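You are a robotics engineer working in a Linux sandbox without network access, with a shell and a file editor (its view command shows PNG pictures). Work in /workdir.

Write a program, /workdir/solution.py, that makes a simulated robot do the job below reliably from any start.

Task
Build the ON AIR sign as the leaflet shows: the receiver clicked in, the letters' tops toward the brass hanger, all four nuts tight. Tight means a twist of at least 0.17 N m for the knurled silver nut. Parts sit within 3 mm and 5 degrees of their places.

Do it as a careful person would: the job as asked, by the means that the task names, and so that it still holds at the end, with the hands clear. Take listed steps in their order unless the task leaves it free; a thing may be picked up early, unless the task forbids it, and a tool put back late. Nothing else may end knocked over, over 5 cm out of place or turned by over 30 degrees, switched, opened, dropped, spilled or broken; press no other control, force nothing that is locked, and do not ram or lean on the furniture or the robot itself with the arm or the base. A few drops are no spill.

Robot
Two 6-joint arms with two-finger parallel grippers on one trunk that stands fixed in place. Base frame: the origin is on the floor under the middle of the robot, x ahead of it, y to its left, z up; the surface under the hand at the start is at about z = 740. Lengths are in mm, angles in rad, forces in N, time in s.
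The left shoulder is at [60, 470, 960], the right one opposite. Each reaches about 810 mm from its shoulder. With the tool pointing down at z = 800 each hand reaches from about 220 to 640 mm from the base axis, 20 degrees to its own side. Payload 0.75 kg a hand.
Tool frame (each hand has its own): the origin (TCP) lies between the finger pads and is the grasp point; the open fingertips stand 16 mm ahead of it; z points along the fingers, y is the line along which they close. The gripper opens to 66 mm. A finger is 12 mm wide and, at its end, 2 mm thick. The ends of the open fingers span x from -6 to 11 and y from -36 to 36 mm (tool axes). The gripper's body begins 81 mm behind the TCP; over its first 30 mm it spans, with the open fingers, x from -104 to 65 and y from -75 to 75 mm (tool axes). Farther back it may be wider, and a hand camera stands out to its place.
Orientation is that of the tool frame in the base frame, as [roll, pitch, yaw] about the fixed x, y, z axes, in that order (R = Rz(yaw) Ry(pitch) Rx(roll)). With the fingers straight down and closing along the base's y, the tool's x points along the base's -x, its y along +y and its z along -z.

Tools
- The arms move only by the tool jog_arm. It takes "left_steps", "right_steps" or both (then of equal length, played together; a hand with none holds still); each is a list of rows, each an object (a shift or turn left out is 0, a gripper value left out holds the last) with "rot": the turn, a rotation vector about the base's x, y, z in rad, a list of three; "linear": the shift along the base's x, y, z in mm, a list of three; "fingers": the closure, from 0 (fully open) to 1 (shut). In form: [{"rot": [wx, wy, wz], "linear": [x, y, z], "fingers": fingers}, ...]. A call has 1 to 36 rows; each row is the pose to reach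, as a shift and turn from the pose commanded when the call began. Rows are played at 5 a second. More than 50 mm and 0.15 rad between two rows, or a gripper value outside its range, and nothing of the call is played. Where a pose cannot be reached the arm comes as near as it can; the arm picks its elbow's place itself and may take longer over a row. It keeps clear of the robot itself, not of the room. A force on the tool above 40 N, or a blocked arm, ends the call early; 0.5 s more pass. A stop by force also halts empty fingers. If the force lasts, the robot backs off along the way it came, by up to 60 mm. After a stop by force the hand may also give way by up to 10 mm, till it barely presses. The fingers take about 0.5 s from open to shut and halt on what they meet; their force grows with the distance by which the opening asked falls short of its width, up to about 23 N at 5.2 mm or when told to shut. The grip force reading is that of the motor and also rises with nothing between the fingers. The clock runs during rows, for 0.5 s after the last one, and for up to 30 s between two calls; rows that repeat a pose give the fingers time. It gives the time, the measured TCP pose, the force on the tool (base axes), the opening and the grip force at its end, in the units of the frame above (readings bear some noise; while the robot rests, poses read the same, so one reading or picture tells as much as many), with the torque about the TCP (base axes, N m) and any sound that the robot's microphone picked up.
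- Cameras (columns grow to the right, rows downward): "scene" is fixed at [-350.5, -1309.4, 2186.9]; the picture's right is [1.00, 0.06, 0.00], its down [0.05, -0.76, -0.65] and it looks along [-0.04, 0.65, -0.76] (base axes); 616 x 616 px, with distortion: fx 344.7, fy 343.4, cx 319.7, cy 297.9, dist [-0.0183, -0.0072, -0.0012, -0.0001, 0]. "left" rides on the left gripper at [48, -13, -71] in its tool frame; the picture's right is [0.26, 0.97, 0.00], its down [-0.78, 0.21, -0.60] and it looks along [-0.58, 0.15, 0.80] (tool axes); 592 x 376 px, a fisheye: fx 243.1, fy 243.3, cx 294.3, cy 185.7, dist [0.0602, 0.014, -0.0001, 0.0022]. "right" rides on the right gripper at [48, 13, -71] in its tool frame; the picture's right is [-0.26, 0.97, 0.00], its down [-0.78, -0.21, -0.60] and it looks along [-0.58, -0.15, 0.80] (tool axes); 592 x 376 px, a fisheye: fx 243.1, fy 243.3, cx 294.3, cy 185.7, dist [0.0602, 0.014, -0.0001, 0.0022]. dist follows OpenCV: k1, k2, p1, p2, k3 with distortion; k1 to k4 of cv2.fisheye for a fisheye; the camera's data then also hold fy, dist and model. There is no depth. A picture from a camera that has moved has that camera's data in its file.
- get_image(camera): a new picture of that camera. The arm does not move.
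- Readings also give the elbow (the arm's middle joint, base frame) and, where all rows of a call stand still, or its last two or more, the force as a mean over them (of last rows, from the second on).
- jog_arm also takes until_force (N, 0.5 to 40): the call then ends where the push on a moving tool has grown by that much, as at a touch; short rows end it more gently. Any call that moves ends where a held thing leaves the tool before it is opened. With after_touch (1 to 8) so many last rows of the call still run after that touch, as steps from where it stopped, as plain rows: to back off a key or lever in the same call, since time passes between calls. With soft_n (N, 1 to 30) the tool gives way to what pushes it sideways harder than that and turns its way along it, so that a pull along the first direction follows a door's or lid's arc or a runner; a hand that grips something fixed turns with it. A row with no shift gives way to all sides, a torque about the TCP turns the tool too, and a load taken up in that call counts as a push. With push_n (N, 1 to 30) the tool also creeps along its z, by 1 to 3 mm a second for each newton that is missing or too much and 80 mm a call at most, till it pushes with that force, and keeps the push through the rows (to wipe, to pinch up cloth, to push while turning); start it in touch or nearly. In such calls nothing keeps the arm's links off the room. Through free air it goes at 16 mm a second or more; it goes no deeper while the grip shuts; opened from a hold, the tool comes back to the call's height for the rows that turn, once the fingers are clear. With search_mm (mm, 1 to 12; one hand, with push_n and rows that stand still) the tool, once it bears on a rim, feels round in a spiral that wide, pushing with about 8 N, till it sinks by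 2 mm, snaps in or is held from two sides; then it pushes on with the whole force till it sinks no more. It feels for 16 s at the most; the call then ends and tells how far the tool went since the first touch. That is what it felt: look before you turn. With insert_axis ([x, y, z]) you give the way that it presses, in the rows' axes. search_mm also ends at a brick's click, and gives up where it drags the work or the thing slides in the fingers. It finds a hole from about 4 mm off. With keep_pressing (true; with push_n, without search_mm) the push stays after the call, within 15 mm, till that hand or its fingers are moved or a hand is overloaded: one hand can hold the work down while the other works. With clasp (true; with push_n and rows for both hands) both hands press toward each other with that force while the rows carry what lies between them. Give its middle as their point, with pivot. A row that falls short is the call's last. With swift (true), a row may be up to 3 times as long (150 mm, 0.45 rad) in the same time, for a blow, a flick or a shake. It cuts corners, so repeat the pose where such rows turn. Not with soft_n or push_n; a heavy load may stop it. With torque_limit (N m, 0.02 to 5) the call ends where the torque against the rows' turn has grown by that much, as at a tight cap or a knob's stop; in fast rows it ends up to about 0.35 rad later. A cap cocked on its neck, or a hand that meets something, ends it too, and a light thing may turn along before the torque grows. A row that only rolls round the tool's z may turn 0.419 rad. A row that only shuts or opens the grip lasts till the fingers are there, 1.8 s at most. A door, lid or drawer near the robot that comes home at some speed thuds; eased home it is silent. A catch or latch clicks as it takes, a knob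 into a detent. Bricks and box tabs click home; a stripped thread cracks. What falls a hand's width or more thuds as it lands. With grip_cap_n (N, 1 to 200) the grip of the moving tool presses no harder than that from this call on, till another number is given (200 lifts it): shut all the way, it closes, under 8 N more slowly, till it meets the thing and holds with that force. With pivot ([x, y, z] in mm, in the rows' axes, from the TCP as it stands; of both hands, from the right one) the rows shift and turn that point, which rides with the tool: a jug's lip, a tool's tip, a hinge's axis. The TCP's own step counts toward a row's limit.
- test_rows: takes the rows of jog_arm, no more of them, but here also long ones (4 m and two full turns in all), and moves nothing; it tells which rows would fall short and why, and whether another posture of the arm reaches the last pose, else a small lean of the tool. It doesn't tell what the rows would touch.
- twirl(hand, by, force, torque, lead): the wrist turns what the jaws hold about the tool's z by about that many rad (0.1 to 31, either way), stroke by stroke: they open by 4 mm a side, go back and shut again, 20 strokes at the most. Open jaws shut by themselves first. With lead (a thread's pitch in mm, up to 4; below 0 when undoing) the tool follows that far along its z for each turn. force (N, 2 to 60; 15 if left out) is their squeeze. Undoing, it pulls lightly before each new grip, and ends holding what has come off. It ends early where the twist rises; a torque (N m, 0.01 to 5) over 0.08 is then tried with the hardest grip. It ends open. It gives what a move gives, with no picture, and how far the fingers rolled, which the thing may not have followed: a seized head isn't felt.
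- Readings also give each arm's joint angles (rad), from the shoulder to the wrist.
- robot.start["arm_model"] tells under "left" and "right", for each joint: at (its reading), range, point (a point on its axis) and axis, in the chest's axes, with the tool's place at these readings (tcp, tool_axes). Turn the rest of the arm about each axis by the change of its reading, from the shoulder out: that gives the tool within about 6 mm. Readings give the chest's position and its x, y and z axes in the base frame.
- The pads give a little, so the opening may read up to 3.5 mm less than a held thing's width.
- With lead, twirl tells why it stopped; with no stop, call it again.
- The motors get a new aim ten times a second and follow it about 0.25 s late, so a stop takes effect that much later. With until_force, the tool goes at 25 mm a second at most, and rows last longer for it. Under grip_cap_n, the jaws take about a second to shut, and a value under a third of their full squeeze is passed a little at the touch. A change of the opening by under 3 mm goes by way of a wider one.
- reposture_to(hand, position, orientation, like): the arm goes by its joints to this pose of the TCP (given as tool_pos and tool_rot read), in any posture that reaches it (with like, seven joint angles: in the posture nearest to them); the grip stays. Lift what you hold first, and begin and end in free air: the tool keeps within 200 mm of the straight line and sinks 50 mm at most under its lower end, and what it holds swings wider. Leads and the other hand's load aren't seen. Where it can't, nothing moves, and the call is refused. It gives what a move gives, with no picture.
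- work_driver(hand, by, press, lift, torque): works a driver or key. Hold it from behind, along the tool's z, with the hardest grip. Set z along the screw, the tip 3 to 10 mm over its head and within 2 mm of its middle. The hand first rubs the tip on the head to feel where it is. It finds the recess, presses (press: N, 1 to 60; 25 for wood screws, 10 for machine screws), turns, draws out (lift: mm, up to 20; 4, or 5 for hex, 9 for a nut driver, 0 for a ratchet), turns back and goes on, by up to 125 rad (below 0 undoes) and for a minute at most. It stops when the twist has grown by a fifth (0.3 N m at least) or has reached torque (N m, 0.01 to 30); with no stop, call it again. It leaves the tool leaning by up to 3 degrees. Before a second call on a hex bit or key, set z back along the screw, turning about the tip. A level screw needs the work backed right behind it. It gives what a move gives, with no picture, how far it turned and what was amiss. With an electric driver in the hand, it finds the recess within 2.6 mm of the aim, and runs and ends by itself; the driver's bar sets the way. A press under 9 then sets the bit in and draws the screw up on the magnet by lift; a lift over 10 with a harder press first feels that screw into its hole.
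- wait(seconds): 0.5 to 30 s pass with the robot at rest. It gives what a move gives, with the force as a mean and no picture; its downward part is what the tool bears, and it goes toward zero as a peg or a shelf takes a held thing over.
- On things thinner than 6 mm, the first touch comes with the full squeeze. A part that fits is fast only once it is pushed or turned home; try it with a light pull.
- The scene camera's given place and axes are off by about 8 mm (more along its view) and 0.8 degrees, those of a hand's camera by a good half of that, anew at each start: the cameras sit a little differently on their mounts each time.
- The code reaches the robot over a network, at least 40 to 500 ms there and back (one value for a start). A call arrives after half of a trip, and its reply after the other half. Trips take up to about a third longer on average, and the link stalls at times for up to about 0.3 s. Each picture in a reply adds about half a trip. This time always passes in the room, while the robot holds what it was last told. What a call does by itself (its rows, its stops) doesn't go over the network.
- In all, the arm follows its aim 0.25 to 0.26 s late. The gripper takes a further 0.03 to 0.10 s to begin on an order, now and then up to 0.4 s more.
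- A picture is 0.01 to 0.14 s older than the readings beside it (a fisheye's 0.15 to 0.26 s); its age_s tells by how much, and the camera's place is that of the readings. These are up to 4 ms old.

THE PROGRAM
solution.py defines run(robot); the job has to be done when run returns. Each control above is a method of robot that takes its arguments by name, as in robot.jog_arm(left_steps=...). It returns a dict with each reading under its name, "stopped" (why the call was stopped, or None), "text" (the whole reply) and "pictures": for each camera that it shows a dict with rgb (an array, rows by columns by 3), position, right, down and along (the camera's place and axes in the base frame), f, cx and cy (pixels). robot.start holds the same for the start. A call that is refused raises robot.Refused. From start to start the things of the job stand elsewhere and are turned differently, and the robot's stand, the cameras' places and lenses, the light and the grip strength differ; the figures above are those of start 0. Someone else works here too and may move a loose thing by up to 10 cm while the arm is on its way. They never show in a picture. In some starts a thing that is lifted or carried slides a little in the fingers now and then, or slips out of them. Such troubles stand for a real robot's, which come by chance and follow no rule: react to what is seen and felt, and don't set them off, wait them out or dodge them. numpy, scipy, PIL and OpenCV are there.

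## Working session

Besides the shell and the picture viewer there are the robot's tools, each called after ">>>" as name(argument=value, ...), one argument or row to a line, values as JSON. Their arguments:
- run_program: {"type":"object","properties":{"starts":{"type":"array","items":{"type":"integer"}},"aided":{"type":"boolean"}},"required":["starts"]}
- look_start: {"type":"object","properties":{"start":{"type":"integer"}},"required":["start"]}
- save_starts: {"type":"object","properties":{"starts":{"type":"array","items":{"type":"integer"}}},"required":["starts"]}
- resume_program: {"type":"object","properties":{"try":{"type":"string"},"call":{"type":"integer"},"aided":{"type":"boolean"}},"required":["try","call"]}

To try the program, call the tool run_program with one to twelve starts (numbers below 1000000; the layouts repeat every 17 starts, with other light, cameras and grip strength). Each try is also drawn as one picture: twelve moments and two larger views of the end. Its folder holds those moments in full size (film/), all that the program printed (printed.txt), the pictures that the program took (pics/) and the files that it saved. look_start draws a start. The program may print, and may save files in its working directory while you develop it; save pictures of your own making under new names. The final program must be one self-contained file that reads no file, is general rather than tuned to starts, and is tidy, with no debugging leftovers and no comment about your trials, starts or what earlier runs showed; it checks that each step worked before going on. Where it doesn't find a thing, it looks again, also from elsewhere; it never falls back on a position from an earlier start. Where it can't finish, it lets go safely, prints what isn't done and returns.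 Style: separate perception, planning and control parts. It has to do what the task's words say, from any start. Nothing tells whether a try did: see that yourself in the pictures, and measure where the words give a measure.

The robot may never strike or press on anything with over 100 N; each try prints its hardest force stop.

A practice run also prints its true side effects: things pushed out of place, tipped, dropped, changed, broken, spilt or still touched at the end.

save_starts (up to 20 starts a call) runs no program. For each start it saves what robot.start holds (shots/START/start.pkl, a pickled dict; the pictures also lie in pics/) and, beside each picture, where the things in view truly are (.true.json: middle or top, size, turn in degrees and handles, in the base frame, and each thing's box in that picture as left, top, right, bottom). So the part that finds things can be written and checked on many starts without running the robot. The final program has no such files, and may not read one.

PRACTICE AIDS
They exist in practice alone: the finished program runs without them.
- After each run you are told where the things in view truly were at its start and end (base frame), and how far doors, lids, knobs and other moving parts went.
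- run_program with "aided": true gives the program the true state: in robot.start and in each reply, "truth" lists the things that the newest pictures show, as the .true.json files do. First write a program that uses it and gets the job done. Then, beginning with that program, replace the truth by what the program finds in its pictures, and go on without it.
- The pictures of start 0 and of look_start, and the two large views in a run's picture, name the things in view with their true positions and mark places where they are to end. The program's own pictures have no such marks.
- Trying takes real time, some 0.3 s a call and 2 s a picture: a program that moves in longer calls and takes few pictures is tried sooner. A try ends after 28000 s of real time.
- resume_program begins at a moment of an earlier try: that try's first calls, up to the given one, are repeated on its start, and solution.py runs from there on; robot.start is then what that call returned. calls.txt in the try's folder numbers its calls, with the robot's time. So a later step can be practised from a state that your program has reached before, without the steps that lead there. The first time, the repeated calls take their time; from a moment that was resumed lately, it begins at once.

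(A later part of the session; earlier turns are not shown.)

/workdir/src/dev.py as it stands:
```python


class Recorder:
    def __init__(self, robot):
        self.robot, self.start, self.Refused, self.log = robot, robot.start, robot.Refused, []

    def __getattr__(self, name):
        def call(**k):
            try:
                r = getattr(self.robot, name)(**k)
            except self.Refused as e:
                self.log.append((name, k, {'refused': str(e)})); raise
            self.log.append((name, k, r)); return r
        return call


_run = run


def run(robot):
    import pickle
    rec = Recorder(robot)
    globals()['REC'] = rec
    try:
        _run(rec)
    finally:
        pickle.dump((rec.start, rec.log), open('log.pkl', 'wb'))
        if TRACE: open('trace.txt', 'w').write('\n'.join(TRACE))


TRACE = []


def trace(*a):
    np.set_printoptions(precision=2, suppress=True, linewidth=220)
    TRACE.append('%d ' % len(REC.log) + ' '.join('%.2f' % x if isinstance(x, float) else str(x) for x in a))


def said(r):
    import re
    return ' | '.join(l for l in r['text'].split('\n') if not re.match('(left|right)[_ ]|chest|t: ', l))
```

View /workdir/tmp/a.png

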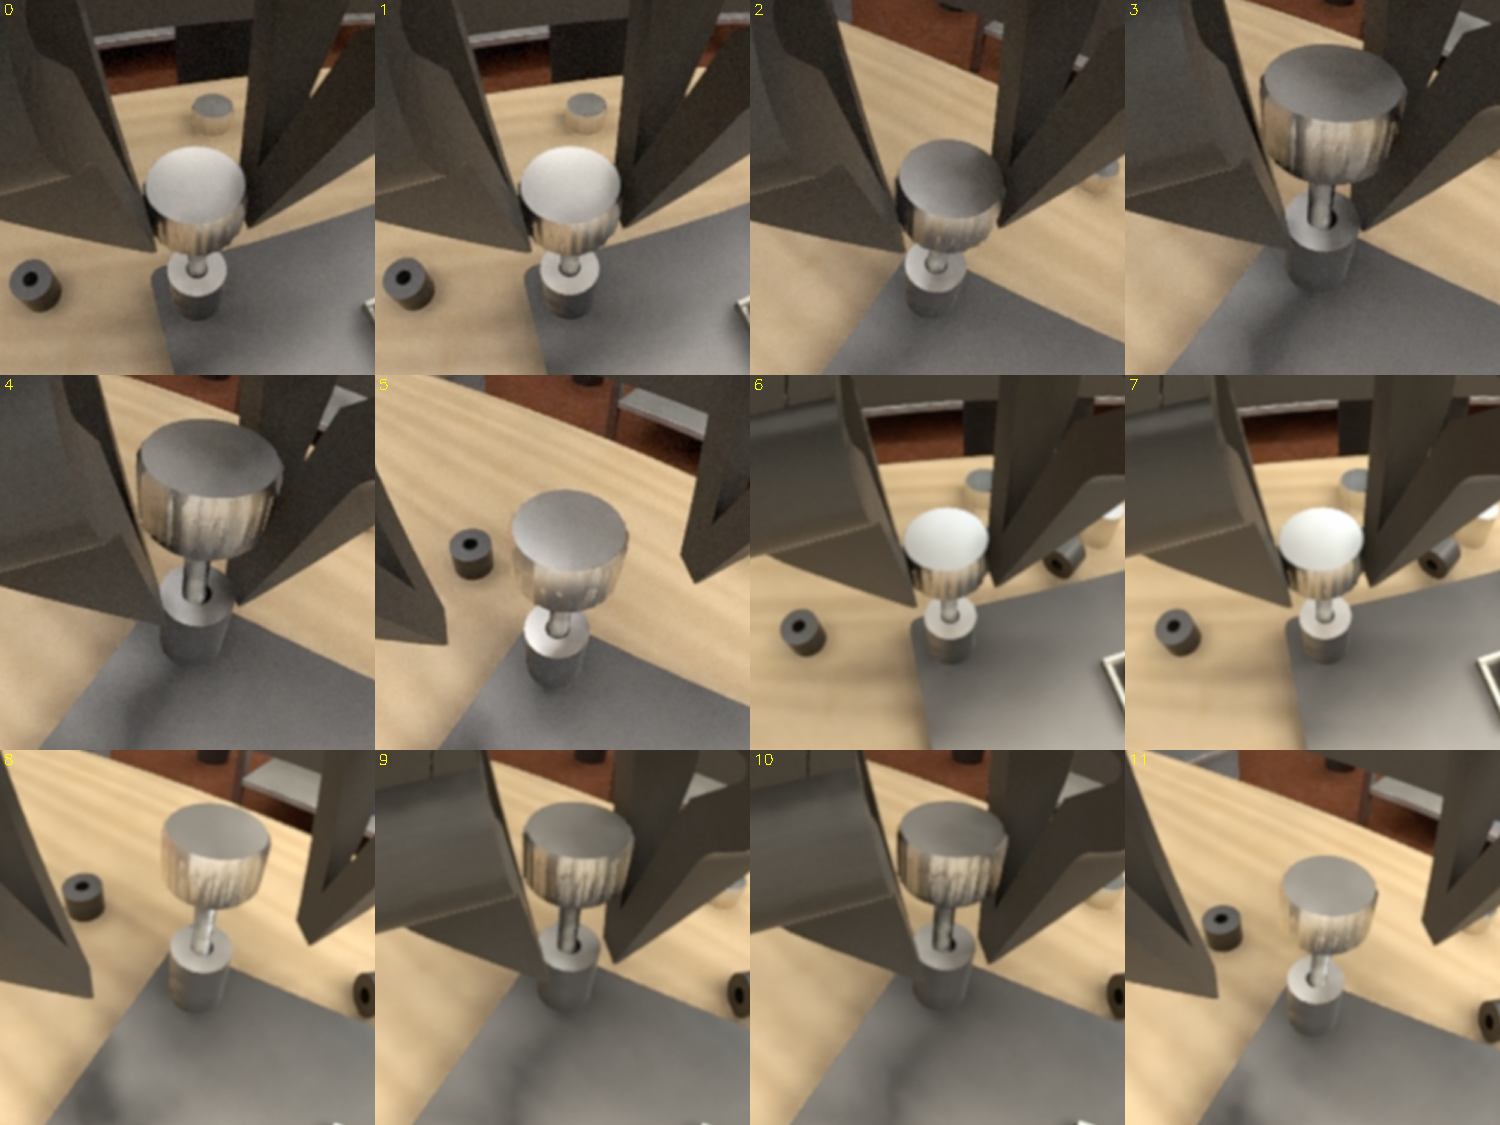

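```bash
cd /workdir && sed -n '/^3[5-9][0-9] /p;/^4[0-2][0-9] /p' runs/007_start23/trace.txt | cut -c1-200 | head -90; grep "held\|part " runs/007_start40/trace.txt | head -40 | cut -c1-150
```

```text
350 moved right [ 352.39 -132.93  778.4 ] by 8.57 miss [0.6  0.93 0.91] [0.24 0.41 0.42]
352 moved right [ 349.19 -127.81  850.  ] by 70.68 miss [-0.3   0.45  0.27] [ 0.08 -0.24 -0.07]
354 board right 174 0.80 [-0.76  0.23 -0.08] [ 0.05  0.23 -0.03]
355 moved right [ 280. -400.  930.] by 1041.82 miss [-0.6  -0.38  0.73] [0.33 0.12 0.05]
356 moved left [335.5  215.62 819.85] by 235.07 miss [-1.24 -0.14 -1.33] [ 0.08  0.24 -0.05]
357 part short 60 0.58 [-1.58 -1.31  1.29]
358 moved left [333.92 214.31 783.14] by 35.29 miss [-0.34  0.64  0.28] [-0.12  0.06 -0.12]
359 part short 60 0.92 [-1.03  0.77  2.39]
360 moved left [332.9  215.08 763.53] by 19.89 miss [-0.08  2.23 -0.47] [-0.15  0.18 -0.02]
361 nudge [ 4.32  0.   -3.87  0.    0.    0.  ] [ 6.06 -0.6  -9.17 -3.52 -3.23  1.75] [ 2.15 -2.37  1.46]
362 nudge [0.  0.  7.2 0.  0.  0. ] [1.17 0.36 6.85 0.24 0.74 2.  ] [-0.51 -0.52  0.05]
363 part short 60 0.88 [-0.41 -0.05 -0.45]
364 grip 17.40 32.80
365 moved left [332.07 214.08 798.67] by 35.00 miss [ 1.08  0.15 -1.45] [-0.15 -0.05 -0.06]
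366 held short 42 0.74 [ 3.51 -0.52  6.23] [-0.79  0.    0.19] [ 0.23 -0.25  0.  ]
366 spin (np.float64(0.49314181573184895), np.float64(5.497787143782138))
367 moved left [334.24  33.84 849.24] by 745.06 miss [-1.41  3.56  0.63] [-0.03  0.25  0.16]
368 held short 41 0.88 [ 3.78 -0.62  5.98] [-0.27  0.11  0.25] [-0.35 -0.75  0.  ]
368 board left 151 0.79 [ 2.75 -1.97  1.72] [ 0.2  -0.7   0.15]
369 moved left [331.54  31.64 834.18] by 16.31 miss [2.45 4.61 0.3 ] [ 0.2   0.19 -0.04]
370 held short 41 0.93 [ 3.9  -0.63  5.84] [-0.09  0.07  0.14] [-0.22 -0.32 -0.  ]
370 board left 149 0.74 [ 0.63 -0.11  1.35] [ 0.08 -0.6   0.05]
371 nudge [  2.46  16.58 -20.16   0.     0.     0.  ] [ -0.32  13.16 -12.12  -3.72  -5.87   0.55] [ 1.26  1.93 -0.45]
372 nudge [ 4.08  0.   -3.15  0.    0.    0.  ] [ 0.49 -0.06  3.72 -2.23 -6.49 -2.75] [ 1.51  1.86 -1.42]
373 nudge [ 4.41 -2.75  0.    0.    0.    0.  ] [ 0.62 -1.3   3.89 -1.24 -5.16  0.03] [ 1.45  1.81 -1.81]
374 nudge [  4.17   4.16 -14.44   0.    16.19   0.  ] [  7.04   3.54 -20.44   0.3   21.34   0.37] [-0.76 -1.61  1.98]
375 nudge [-2.91  2.98  1.55  0.    0.    0.  ] [ 0.1  -0.59  5.05 -1.97 -5.12 -1.26] [-0.73 -1.03  0.9 ]
376 nudge [-2.25  0.    0.    0.    0.    0.  ] [ 0.   -0.29 -0.18 -0.01  0.47  0.01] [-0.72 -1.03  1.1 ]
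377 held short 41 0.90 [ 3.9  -0.6   5.86] [ 0.02  0.02 -0.02] [-0.05 -0.08 -0.  ]
377 board left 135 0.76 [0.38 0.24 0.64] [ 0.08 -0.41  0.09]
378 nudge [-5.34  0.    0.    0.    0.    0.  ] [-4.93 -1.5   2.34 -1.76 -2.52 -2.38] [ 0.42 -0.41  1.34]
379 nudge [0.   2.59 0.   0.   0.   0.  ] [-0.39  0.63 -0.88 -4.21  2.03  0.25] [1.2  0.34 1.29]
380 nudge [2.3  2.49 0.   0.   0.   0.  ] [ 1.05 -0.51  0.6  -0.89 -3.6   0.38] [ 1.23 -0.43  1.4 ]
381 nudge [1.54 0.   2.44 0.   0.   0.  ] [ 0.52 -1.05  3.08  2.72  0.02 -3.56] [ 0.07 -0.11  1.07]
382 held short 41 0.95 [ 3.91 -0.62  5.84] [-0.02 -0.01  0.03] [ 0.    0.05 -0.  ]
382 board left 141 0.72 [0.91 0.41 0.97] [ 0.1  -0.52  0.04]
383 nudge [-2.47  2.38  0.    0.    0.    0.  ] [-1.68 -1.42  3.98 -2.26 -1.51 -1.65] [-0.2   0.42  0.89]
384 nudge [ 0.    3.21 -2.78  0.    0.    0.  ] [-0.1   1.36 -2.53  0.38  0.24 -0.23] [ 0.09 -0.1   0.88]
385 held short 41 0.90 [ 3.87 -0.58  5.91] [ 0.06  0.   -0.07] [-0.01 -0.02  0.  ]
385 board left 141 0.74 [-0.07 -0.04  0.36] [ 0.   -0.41  0.06]
386 nudge [-2.54  2.61  0.    0.    0.    0.  ] [-2.14 -1.39  3.32 -2.19 -4.47 -2.09] [ 0.62 -0.56  1.18]
387 nudge [0.   0.   1.83 0.   0.   0.  ] [-1.2   1.   -0.78  0.03 -0.15 -3.21] [ 1.22 -0.37  0.88]
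388 nudge [1.6  0.   2.77 0.   0.   0.  ] [-0.2  -5.6   9.72 -1.37 -3.54  0.25] [0.66 1.25 1.1 ]
389 nudge [ 2.38  4.23 -3.91  0.    0.    0.  ] [-0.32 15.48 -9.04 -0.81  3.98 -0.09] [ 0.88  1.56 -4.41]
390 nudge [ 3.09 -9.34  1.5   0.    0.   20.33] [ 0.2  -5.71  4.88 -1.26 -2.11 19.71] [ 0.81  1.97 -2.79]
391 nudge [ 3.39 -4.56 -1.57  0.    0.    0.  ] [ 0.18 -1.92  1.78 -1.59 -4.64  0.8 ] [ 1.37  1.48 -2.27]
393 held short 41 0.90 [ 3.91 -0.62  5.84] [-0.05 -0.01  0.06] [0.04 0.03 0.  ]
393 board left 133 0.74 [0.2  0.05 0.26] [-0.02 -0.36  0.03]
393 TRIAL short left 3 aim [ 3.85 -0.19] yaw 0.09 h 0.7 sank 6.7 6.2 end [ 1.71 -0.86] Fz -0.10 board [0.16 0.08] slip [-0.05 -0.01  0.06] [0.04 0.03 0.  ]
395 held short 41 0.95 [ 3.91 -0.61  5.81] [0.01 0.01 0.03] [0.   0.05 0.  ]
395 board left 143 0.73 [ 0.5  -0.04  0.43] [-0.05 -0.28  0.21]
396 nudge [ 6.48  0.   -1.5   0.    0.    0.  ] [-1.06  0.04  0.81 -5.18 -1.86 -1.39] [ 3.94  3.   -0.86]
397 nudge [ 3.54  0.    0.   15.5   0.    0.  ] [-0.2  -0.9   1.04  5.9  -0.29 -3.53] [ 2.93  2.57 -0.73]
398 nudge [ 7.45  0.   -1.46  0.    0.    0.  ] [ 0.01 -0.87  2.38  0.77 -3.39 -0.34] [ 2.83  2.43 -0.94]
399 nudge [  7.08   4.46 -11.82   0.    12.86   0.  ] [  0.8    6.32 -12.62  -1.38  15.46  -0.48] [ 2.7   2.42 -0.73]
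400 nudge [ 6.92  0.   -1.46  0.    0.    0.  ] [15.46 -1.74 -3.52  2.75 -7.67  0.45] [-2.99 -4.81  1.12]
401 nudge [-9.74 -2.49  8.61  0.    0.    0.  ] [-1.87 -5.36 10.72  0.61 -0.91 -0.2 ] [-3.61 -2.11  0.92]
402 held short 42 0.90 [ 3.95 -0.64  5.74] [-0.05 -0.    0.07] [-0.09  0.13 -0.  ]
402 board left 133 0.78 [ 0.86 -0.45  0.02] [ 0.04 -0.22  0.29]
403 nudge [-8.74  4.03 -3.05  0.    0.    0.  ] [-6.36  3.08 -5.49 -0.24 -0.89 -3.08] [-0.42 -1.61  1.18]
404 nudge [-2.33  0.    3.16  0.    0.    0.  ] [-1.57 -4.97  8.56  2.66  1.61 -3.66] [-1.47  0.68  1.36]
405 nudge [-1.71  6.24 -6.72  0.    0.    0.  ] [-1.7   1.89 -3.51 -0.54 -2.81 -0.47] [ 0.15 -0.11  1.36]
406 nudge [0.   2.63 0.   0.   0.   0.  ] [-0.05  1.03 -1.55  0.37 -0.42 -0.18] [ 0.35 -0.53  1.26]
407 nudge [0.   2.43 0.   0.   0.   0.  ] [-0.16  0.18 -0.34  0.    0.16 -0.16] [ 0.44 -0.53  1.26]
408 nudge [0.   2.43 0.   0.   0.   0.  ] [ 0.41  0.53 -1.4  -1.16  3.67  0.9 ] [ 0.25 -0.16  1.37]
409 held short 42 0.86 [ 3.93 -0.64  5.77] [ 0.01 -0.01 -0.03] [-0.07 -0.02 -0.  ]
409 board left 134 0.80 [ 0.6  -0.33  0.13] [-0.04 -0.37  0.04]
410 nudge [-2.82  3.03  0.    0.    0.    0.  ] [-2.12  0.76 -0.26 -2.19 -1.73 -2.33] [ 0.53 -0.71  1.28]
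411 nudge [0.   0.   2.02 0.   0.   0.  ] [-0.29 -0.46  0.87  0.39 -1.34 -0.46] [ 0.62 -0.73  1.27]
412 nudge [0.  0.  2.3 0.  0.  0. ] [-0.51 -2.76  4.83  0.79 -3.92 -0.89] [ 0.52 -0.38  1.37]
413 nudge [0.   2.64 0.   0.   0.   0.  ] [ 0.05  4.15 -7.78 -0.17  6.79  0.24] [ 0.8  -0.81  1.36]
414 nudge [0.   0.   2.82 0.   0.   0.  ] [-0.73 -0.52  1.29 -0.86  4.33 -2.39] [0.61 0.59 1.27]
415 nudge [  1.7   -2.65   9.6    0.   -14.13  20.36] [  0.09  -5.42  10.2   -0.46 -15.96  16.08] [ 1.05 -0.08  1.29]
416 held short 42 0.88 [ 3.88 -0.6   5.86] [ 0.06 -0.   -0.08] [ 0.03 -0.04  0.  ]
416 board left 135 0.77 [ 0.44 -0.19  0.17] [-0.01 -0.26  0.05]
417 nudge [-1.76  2.37  0.    0.    0.    0.  ] [-2.3   0.07  0.58 -2.27 -1.98 -0.82] [ 1.1  -0.37  1.06]
418 nudge [1.41 0.   2.29 0.   0.   0.  ] [-0.42 -2.84  5.36  0.51 -6.56 -2.72] [ 1.21 -0.36  1.06]
419 nudge [1.6  0.   2.51 0.   0.   0.  ] [-0.61 -5.3  10.31  1.86 -6.54 -1.49] [0.5  0.7  0.95]
420 nudge [  1.43  10.99 -17.26   0.    17.87   0.  ] [  1.53   8.18 -15.1   -4.15  17.28   1.42] [0.62 0.63 0.88]
421 nudge [ 1.65  2.64 -1.76  0.    0.    0.  ] [ 0.05  0.73 -1.36 -0.03  0.58  2.08] [0.71 0.43 0.88]
422 nudge [1.61 0.   0.   0.   0.   0.  ] [ 0.16 -0.15  0.28  0.02 -0.09 -1.86] [0.62 0.43 0.88]
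424 held short 41 0.88 [ 3.77 -0.65  5.63] [ 0.06 -0.11  0.23] [0.07 0.4  0.  ]
424 board left 134 0.81 [ 0.49 -0.01 -0.19] [-0.01 -0.31  0.01]
424 TRIAL short left 3 aim [0.03 0.57] yaw -0.33 h 3.9 sank -3.5 -4.3 end [-0.39  3.48] Fz 14.00 board [0.11 0.12] slip [ 0.06 -0.11  0.23] [0.07 0.4  0.  ]
426 held short 42 0.86 [ 3.74 -0.61  5.65] [ 0.04  0.01 -0.02] [-0.08  0.27  0.  ]
426 board left 132 0.77 [ 0.41 -0.01  0.28] [ 0.04 -0.04  0.  ]
427 nudge [-12.17 -12.6   26.07  16.62 -14.23   0.  ] [-11.18 -12.99  24.48  16.88 -22.25  -3.74] [ 0.69 -2.22  0.58]
428 nudge [-1.19 -3.21  8.02  0.    0.    0.  ] [ -2.    -7.99  16.42   0.89 -10.34   0.29] [0.3  0.05 0.19]
429 nudge [  0.     8.31 -15.04   0.    18.35   0.  ] [  0.38   7.43 -15.9   -2.26  22.64   1.73] [0.17 0.75 0.7 ]
44 part receiver 60 1.00 [ 0.31 -0.23 -0.66]
46 part receiver 60 1.00 [-0.1   0.06 -0.07]
50 part receiver 60 0.82 [ 0.13 -0.13 -0.07]
53 held receiver 35 0.86 [3.22 0.06 7.19] [ 0.67 -0.06  0.58] [-0.23  0.47  0.14]
55 held receiver 35 0.91 [ 2.87 -0.2   7.83] [-0.35  0.27 -0.64] [0.02 0.24 0.14]
57 held receiver 36 0.78 [ 2.79 -0.21  7.9 ] [-0.07  0.01 -0.07] [ 0.12 -0.01 -0.09]
61 held receiver 35 0.91 [ 2.94 -0.08  7.64] [ 0.14 -0.13  0.25] [ 0.29 -0.24 -0.06]
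68 held receiver 35 0.91 [ 2.96 -0.07  7.55] [ 0.02 -0.02  0.1 ] [ 0.12 -0.18 -0.05]
70 held receiver 36 0.89 [ 2.79 -0.21  7.87] [-0.17  0.14 -0.32] [0.   0.36 0.14]
78 held receiver 37 0.84 [ 2.82 -0.21  7.8 ] [0.02 0.   0.07] [ 0.3  -0.04 -0.32]
80 held receiver 35 0.91 [ 2.93 -0.05  7.59] [ 0.11 -0.15  0.22] [-0.02 -0.29  0.1 ]
83 held receiver 35 0.91 [ 2.89 -0.11  7.69] [-0.03  0.05 -0.1 ] [-0.14  0.13  0.11]
90 held receiver 35 0.91 [ 2.92 -0.09  7.63] [ 0.02 -0.02  0.06] [ 0.   -0.06 -0.05]
97 held receiver 35 0.91 [ 2.94 -0.06  7.58] [ 0.03 -0.03  0.05] [ 0.04 -0.03  0.02]
105 held receiver 36 0.92 [ 2.89 -0.3   7.64] [-0.05  0.24 -0.06] [ 0.24  0.04 -0.35]
107 held receiver 35 0.91 [ 2.95 -0.04  7.55] [ 0.06 -0.26  0.09] [-0.09 -0.11  0.32]
114 held receiver 35 0.91 [ 2.95 -0.06  7.58] [ 0.    0.03 -0.03] [-0.04  0.01  0.01]
116 held receiver 35 0.91 [ 2.97 -0.06  7.54] [ 0.02 -0.01  0.04] [-0.04  0.01 -0.04]
120 held receiver 35 0.91 [ 3.   -0.06  7.5 ] [ 0.03 -0.    0.04] [ 0.04 -0.03  0.01]
122 held receiver 36 0.86 [ 2.87 -0.18  7.73] [-0.13  0.12 -0.24] [-0.04  0.24  0.04]
124 held receiver 35 0.91 [ 2.93 -0.1   7.64] [ 0.06 -0.08  0.1 ] [ 0.02 -0.06 -0.02]
131 held receiver 35 0.91 [ 2.96 -0.08  7.61] [ 0.02 -0.02  0.03] [ 0.01 -0.05  0.03]
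138 held receiver 35 0.91 [ 2.93 -0.09  7.62] [-0.03  0.01 -0.01] [-0.07 -0.03 -0.05]
145 held receiver 35 0.91 [ 2.93 -0.12  7.65] [ 0.    0.04 -0.03] [-0.05  0.07 -0.  ]
150 held receiver 36 0.94 [ 2.88 -0.34  7.72] [-0.05  0.21 -0.07] [ 0.33  0.12 -0.32]
152 held receiver 35 0.94 [ 2.89 -0.12  7.72] [ 0.02 -0.22  0.01] [-0.11 -0.06  0.31]
159 held receiver 35 0.91 [ 2.93 -0.08  7.61] [ 0.03 -0.04  0.1 ] [-0.05 -0.14  0.04]
162 held receiver 38 0.97 [8.5  1.17 5.86] [ 5.57 -1.22  1.78] [-1.47  2.97  1.04]
169 held receiver 38 0.76 [8.45 1.19 5.82] [-0.05 -0.02  0.03] [ 0.03 -0.1  -0.16]
177 held receiver 36 0.78 [8.21 1.42 4.68] [-0.31 -0.25  1.13] [ 0.23  0.75 -0.82]
179 held receiver 36 0.81 [8.23 1.44 4.64] [ 0.02 -0.02  0.05] [ 0.15  0.01 -0.01]
183 held receiver 36 0.78 [8.23 1.44 4.58] [ 0.   -0.    0.05] [ 0.11  0.01 -0.09]
185 held receiver 37 0.76 [8.1  1.5  4.34] [-0.15 -0.07  0.23] [ 0.23  0.27 -0.36]
187 held receiver 37 0.76 [8.09 1.52 4.34] [-0.01 -0.01  0.  ] [ 0.29  0.11 -0.05]
194 held receiver 37 0.81 [8.07 1.55 4.37] [-0.02 -0.03 -0.03] [0.12 0.02 0.07]
201 held receiver 37 0.84 [8.06 1.59 4.36] [-0.   -0.04  0.  ] [0.14 0.02 0.02]
208 held receiver 37 0.78 [8.06 1.59 4.38] [-0.    0.   -0.02] [ 0.15  0.02 -0.07]
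216 held receiver 36 0.75 [8.08 1.52 4.27] [0.01 0.06 0.12] [ 0.2   0.2  -0.56]
218 held receiver 36 0.78 [8.07 1.54 4.32] [-0.01 -0.02 -0.06] [0.23 0.04 0.11]
225 held receiver 36 0.75 [8.07 1.51 4.33] [ 0.    0.03 -0.01] [ 0.12  0.04 -0.1 ]
```

```bash
cd /workdir && sed -n '/^2[2-9][0-9] /p' runs/007_start23/trace.txt | grep -v "held" | cut -c1-170 | head -80; python - <<'E'
import re,numpy as np,glob
rows=[]
for f in glob.glob('/workdir/runs/007_*/trace.txt'):
    kind=None
    for l in open(f):
        if ' held ' in l: kind=l.split()[2]
        if ' nudge ' in l and kind in('long',):
            a=[np.array(x.split(),float) for x in re.findall(r'\[([^\]]*)\]',l)]; rows.append(np.r_[a[0],a[1]])
R=np.array(rows); print(len(R))
for j in range(6):
    d,m=R[:,j],R[:,6+j]; print('j',j+1,'idle mean %.2f sd %.2f'%(m[d==0].mean(),m[d==0].std()),end=' ')
    for lo,hi in((-30,-8),(-8,-4),(-4,-.01),(.01,4),(4,8),(8,30)):
        k=(d>lo)&(d<=hi)
        if k.sum()>2: print('| %d %.1f>%.1f±%.1f'%(k.sum(),d[k].mean(),m[k].mean(),(m-d)[k].std()),end=' ')
    print()
E
```

```text
220 nudge [-3.75  0.    0.    0.    0.    0.  ] [-3.11  0.74 -0.95 -2.75  3.81  0.45] [-0.49 -0.89 -1.  ]
221 nudge [ 0.    0.   -2.18  0.    0.    0.  ] [ 0.58 -0.9  -1.   -2.27 -3.22  0.81] [ 0.47 -0.06 -0.32]
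222 board right 161 0.73 [-0.22  0.23  0.15] [ 0.17  0.41 -0.06]
224 board right 156 0.73 [-0.16  0.34  0.25] [ 0.18  0.4  -0.07]
224 TRIAL long right 1 aim [1.34 1.57] yaw -0.57 h 3.1 sank 0.0 -0.1 end [1.83 0.99] Fz 5.90 board [0.12 0.16] slip [ 0.    0.01 -0.02] [-0.06 -0.06  0.  ]
226 board right 167 0.72 [-0.31  0.23  0.02] [ 0.14  0.39 -0.1 ]
227 nudge [4.38 0.   5.73 0.   0.   0.  ] [ 5.08 -0.39  7.98 -4.24  0.16  8.18] [-0.34 -1.16 -1.1 ]
228 nudge [ 1.06  0.   -2.4   0.    0.    0.  ] [-0.21 -0.32 -3.85 -2.42 -6.45  1.05] [2.05 0.75 0.07]
229 nudge [ 2.39 -3.49  6.29  0.    0.    0.  ] [ 2.04 -4.07  6.78 -0.19 -2.62  2.26] [0.45 0.25 0.16]
230 nudge [0.   0.   1.44 0.   0.   0.  ] [-0.33 -0.5   4.97  1.6   4.   -1.1 ] [-1.48 -1.74 -0.92]
231 nudge [ 0.    0.   -6.52  0.    0.    0.  ] [ 0.06 -1.18 -2.9   0.04 -2.91  1.9 ] [-0.22 -0.23  0.37]
232 nudge [ 0.    0.   -1.46  0.    0.    0.  ] [-0.09 -0.17 -2.3  -1.39 -1.99 -1.38] [0.91 0.61 1.05]
233 board right 167 0.71 [-0.19  0.11  0.04] [ 0.12  0.38 -0.07]
234 nudge [0.   0.   3.09 0.   0.   0.  ] [ 1.02 -0.87  7.1   0.02  7.07  2.14] [-2.03 -2.15 -0.44]
235 nudge [ 0.    4.39 -9.29  0.    0.    0.  ] [ -0.63   2.3  -10.29   1.12   3.01  -1.55] [-0.04  0.04  1.16]
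236 nudge [ 0.    3.29 -1.26  0.    0.    0.  ] [ 0.32  0.27 -1.19 -0.84 -1.19  0.77] [0.43 0.55 1.36]
237 nudge [0.   2.98 0.   0.   0.   0.  ] [-0.33  5.67  0.6  -0.18 -2.03  0.  ] [ 0.16 -0.02 -1.33]
238 nudge [ 0.   -3.94  1.76  0.    0.    0.  ] [ 0.87 -1.74 -0.61 -3.33 -4.76  0.71] [ 1.37  1.02 -0.36]
239 nudge [ -4.29  -4.39   5.79  12.48   0.   -25.14] [ -1.96  -8.76  12.07  10.32  -6.1  -21.74] [-0.77  0.25  0.46]
240 board right 157 0.74 [-0.3   0.03  0.52] [ 0.17  0.39 -0.1 ]
241 nudge [-1.19  0.    0.    0.    0.    0.  ] [-1.38 -0.62  2.2  -2.41 -3.09 -0.2 ] [ 0.33 -0.42  0.15]
242 nudge [1.16 0.   0.   0.   0.   0.  ] [-0.4  -0.11 -0.2   1.8  -1.09 -1.45] [ 0.44 -0.06  0.25]
243 nudge [0.82 0.   0.   0.   0.   0.  ] [ 0.15  0.03 -0.46  0.    0.43  0.13] [0.44 0.04 0.35]
244 board right 159 0.72 [-0.07  0.    0.04] [ 0.17  0.38 -0.1 ]
245 nudge [1.22 0.   0.   0.   0.   0.  ] [ 6.65 -0.48  0.09 -2.47  1.33  0.39] [-1.37  1.42  1.01]
246 nudge [-4.32  0.    0.    0.    0.    0.  ] [-4.66  0.78 -1.49 -0.94  5.63 -0.13] [-0.2  -0.68  1.01]
247 nudge [ 0.    4.1  -3.24  0.    0.    0.  ] [-0.72  8.21 -6.92 -1.05 -0.5  -0.08] [ 1.23  0.17 -0.89]
248 nudge [ 1.83 -4.3   4.07  0.    0.    0.  ] [-0.02 -2.79  1.34  1.09  0.62 -0.69] [0.92 0.11 0.02]
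249 nudge [1.39 0.   2.26 0.   0.   0.  ] [ 0.1  -0.22  1.43  0.52  3.89 -0.17] [-0.11 -0.86 -0.27]
250 nudge [ 1.03  0.   -2.08  0.    0.    0.  ] [ 3.98 -0.17 -0.3  -2.57 -4.41  4.44] [-0.33  0.86 -0.09]
252 board right 152 0.72 [-0.16  0.26  0.36] [ 0.12  0.33 -0.03]
252 TRIAL long right 3 aim [-0.06  0.57] yaw 0.28 h 2.9 sank 4.7 5.0 end [-0.82  0.67] Fz -0.50 board [-0.01  0.23] slip [ 0.05 -0.03 -0.08] [-0.1   0.02  0.  ]
254 board right 161 0.76 [-0.42  0.04  0.19] [ 0.15  0.44 -0.1 ]
255 nudge [ 0.    3.75 -1.96  0.    0.    0.  ] [ 0.16  0.28 -0.24 -0.83 -1.76  0.09] [ 0.44 -0.04  1.14]
256 nudge [0.79 0.   0.   0.   0.   0.  ] [ 0.48 -0.61  0.62 -0.95  2.11  1.03] [-0.   -0.5   1.24]
257 nudge [ 0.    4.23 -2.6   0.    0.    0.  ] [ 0.22  1.18 -1.3  -2.66  2.2   1.74] [ 0.2  -0.89  1.04]
258 nudge [ 1.58  3.98 -2.93  0.    0.    0.  ] [ 3.76  5.04 -2.01 -1.03 -6.48  3.44] [ 0.04  1.23 -0.67]
259 nudge [-1.47  0.   -5.87  0.   13.27  0.  ] [-0.51 -0.73 -7.55  0.3  12.43 -2.96] [0.32 1.27 1.55]
260 nudge [-1.24  0.    2.22  0.    0.    0.  ] [-1.15  0.71  0.55 -0.33  4.52  0.09] [-0.12 -0.13  1.06]
261 board right 159 0.77 [-0.28  0.05  0.03] [ 0.15  0.35 -0.07]
263 board right 155 0.74 [-0.32  0.04  0.  ] [ 0.11  0.31 -0.06]
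263 TRIAL long right 1 aim [ 0.76 -1.29] yaw 0.41 h 4.0 sank -0.1 -0.2 end [ 1.17 -1.73] Fz 6.40 board [-0.04 -0.01] slip [-0.01  0.    0.03] [-0.01 -0.15  0.  ]
265 board right 159 0.76 [-0.07  0.11  0.19] [ 0.12  0.36 -0.09]
266 nudge [-0.79  0.    0.    0.    0.    0.  ] [ 1.53 -0.29  0.88 -2.71 -0.99  1.43] [-0.11  0.71  0.5 ]
267 nudge [-1.18  0.    0.    0.    0.    0.  ] [-0.03  0.22 -0.77  0.02  0.56 -0.06] [-0.01  0.81  0.6 ]
268 nudge [-1.15  0.    1.37  0.    0.    0.  ] [-1.17 -0.56  4.08 -3.08  1.67  8.69] [-0.38 -1.35 -0.21]
269 nudge [ 1.25  0.   -4.    0.    0.    0.  ] [ 4.89  0.49 -4.47 -4.19 -3.72  5.13] [0.19 1.47 0.77]
270 nudge [-1.71  0.    3.28  0.    0.    0.  ] [-0.62 -0.69  4.6   0.66  1.07  0.15] [-0.94 -0.09 -0.12]
271 nudge [-1.46  0.   -2.14  0.    0.    0.  ] [-0.33 -0.59 -4.86 -2.27 -5.19  0.76] [1.54 1.92 1.44]
272 board right 167 0.76 [-0.03 -0.96 -0.19] [-0.05  0.34 -0.05]
273 nudge [-5.77  0.    5.78 15.31  0.    0.  ] [-3.51  0.33  5.09 10.84 -1.98  1.33] [0.3  0.86 0.36]
274 nudge [0.   0.   2.43 0.   0.   0.  ] [ 0.55  0.59 -0.65 -3.4   2.81  0.49] [0.29 0.25 0.25]
275 board right 160 0.75 [-0.3   0.44  0.32] [0.15 0.27 0.  ]
276 nudge [-1.04  0.   -1.49  0.    0.    0.  ] [  0.52  -0.27   0.21  -3.88 -10.48   6.26] [1.29 1.43 0.25]
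277 nudge [ 0.   -3.02  6.14  0.    0.    0.  ] [ 0.97  0.07  1.39 -1.78  1.36  1.05] [ 0.66  0.85 -0.15]
278 nudge [0.   0.   3.73 0.   0.   0.  ] [-0.41 -0.37  9.2  -1.27 -2.38 -0.34] [-0.97 -1.67 -2.35]
279 nudge [ 0.   -3.05 -3.66  0.    0.    0.  ] [-0.35 -4.5  -1.71  1.18 -3.06  0.72] [ 0.31 -0.1   0.13]
280 nudge [ 0.84  5.61 -9.82  0.   13.7   0.  ] [ 0.24  2.98 -3.36 -0.13 15.99 -1.7 ] [-1.55 -2.15 -0.42]
281 nudge [ 0.    3.84 -8.29  0.    0.    0.  ] [-0.62  4.58 -6.17  0.88  3.73 -0.19] [-0.91 -1.57 -0.91]
282 board right 157 0.74 [-0.12  0.23  0.21] [ 0.1   0.37 -0.05]
283 nudge [ 0.    0.   -4.48  0.    0.    0.  ] [  1.43  -0.16  -0.92  -2.21 -11.73   3.58] [ 0.92  1.24 -0.1 ]
284 nudge [ 0.   -3.24  5.24  0.    0.    0.  ] [-0.26 -0.56  2.08  0.    1.26 -1.21] [ 0.35  0.4  -0.39]
285 nudge [0.   0.   2.22 0.   0.   0.  ] [-0.82 -0.76  6.62  1.37  2.74 -1.41] [-1.57 -1.99 -1.77]
286 nudge [ 0.    0.   -6.43  0.    0.    0.  ] [ 0.46 -0.6  -9.26 -2.03 -0.91  0.27] [1.1  0.82 0.9 ]
287 nudge [0.   0.   3.51 0.   0.   0.  ] [-0.6   0.61  1.91  1.48  1.84 -1.34] [ 0.28 -0.11  0.12]
289 board right 158 0.77 [-0.29  0.09  0.29] [ 0.11  0.29 -0.06]
289 TRIAL long right 3 aim [ 1.9  -1.04] yaw -0.48 h 3.1 sank -0.1 -0.2 end [ 2.99 -1.81] Fz 5.70 board [-0.11 -0.09] slip [-0.1   0.05  0.07] [ 0.15 -0.09  0.  ]
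291 board right 161 0.76 [-0.32  0.39 -0.26] [ 0.11  0.35 -0.1 ]
292 nudge [ 0.   -7.39  7.88  0.    0.    0.  ] [ 1.02 -6.31 10.25 -4.53 -1.26  2.95] [-0.05 -1.   -1.09]
293 nudge [ 1.32  0.   -1.42  0.    0.    0.  ] [ 2.1   0.03 -6.12 -1.59 -0.9   2.78] [1.14 1.36 0.5 ]
294 nudge [0.   0.   5.38 0.   0.   0.  ] [ 0.67 -0.64  8.44 -0.26 -0.74  0.12] [-1.01 -0.74 -1.39]
295 nudge [ 0.    0.   -2.51  0.    0.    0.  ] [ 0.63  0.71 -3.06 -2.53 -1.15  2.  ] [ 0.02  0.15 -0.91]
296 nudge [-5.45  0.    0.   13.07  0.    0.  ] [-3.36 -0.33 -0.08 11.03 -0.14  1.3 ] [-0.36  0.58 -0.77]
297 nudge [-1.42  0.    1.51  0.    0.    0.  ] [-1.97 -1.11  3.82 -0.14  1.59 -1.79] [-0.77 -1.28 -1.26]
298 board right 160 0.71 [-0.2   0.04  0.03] [ 0.11  0.39 -0.08]
299 nudge [ 0.    0.   -1.86  0.    0.    0.  ] [ 0.64 -0.47 -0.94 -3.94 -2.56  1.54] [ 0.52 -0.5  -0.99]
438
j 1 idle mean 0.06 sd 0.56 | 20 -4.9>-2.6±1.7 | 117 -1.7>-1.0±1.2 | 127 1.5>1.2±1.4 | 8 5.6>5.9±2.3 
j 2 idle mean -0.28 sd 0.77 | 4 -10.3>-6.8±4.2 | 27 -5.5>-4.4±3.0 | 35 -3.2>-1.9±1.7 | 39 3.2>2.6±2.0 | 32 5.3>3.7±2.8 | 3 10.0>6.3±2.2 
j 3 idle mean 0.18 sd 1.35 | 25 -10.7>-9.4±4.0 | 54 -5.7>-6.0±3.1 | 96 -2.5>-3.4±2.7 | 98 2.5>4.3±3.1 | 61 5.9>6.3±3.5 | 23 10.6>10.7±5.5 
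j 4 idle mean -0.18 sd 2.10 | 7 -14.0>-12.9±3.2 | 11 13.3>11.8±2.4 
j 5 idle mean -0.37 sd 3.87 | 11 -14.7>-15.3±3.5 | 19 15.4>14.8±5.7 
j 6 idle mean 0.57 sd 2.14 | 7 -22.8>-20.6±3.0 
```

```bash
cd /workdir && ls && wc -l src/* *.py && cat build.sh
```

```text
an2.py
ba2.py
ba3.py
ba4.py
board.py
board2.py
build.sh
cal.py
data.py
dv.py
edge.py
explib.py
fing.py
frame.py
jm.py
kin.py
lay.py
lg.py
old
pics
runs
shots
solution.py
src
start0
t1.py
t10.py
t11.py
t2.py
t3.py
t4.py
t5.py
t6.py
t7.py
t8.py
t9.py
tmp
view.py
x1.py
x2.py
x3.py
   157 src/a_geometry.py
    58 src/b_kit.py
   340 src/c_edges.py
    76 src/d_calib.py
    41 src/dev.py
   248 src/e_find.py
    93 src/f_scene.py
   184 src/g_plan.py
   187 src/h_control.py
    34 an2.py
    24 ba2.py
    58 ba3.py
    46 ba4.py
    81 board.py
    15 board2.py
    18 cal.py
    38 data.py
    39 dv.py
    63 edge.py
    35 explib.py
    51 fing.py
    22 frame.py
    24 jm.py
    41 kin.py
    24 lay.py
     7 lg.py
  1484 solution.py
    13 t1.py
     4 t10.py
    17 t11.py
    15 t2.py
    10 t3.py
    18 t4.py
    14 t5.py
    18 t6.py
    10 t7.py
     9 t8.py
    28 t9.py
    14 view.py
    22 x1.py
   105 x2.py
   100 x3.py
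  3885 total
#!/bin/bash
# ./build.sh [job file]  -> dev build with recorder
cd /workdir; cat src/[a-h]_*.py ${1:-src/i_job.py} src/dev.py > solution.py; python -c "import ast;ast.parse(open('solution.py').read())"
```

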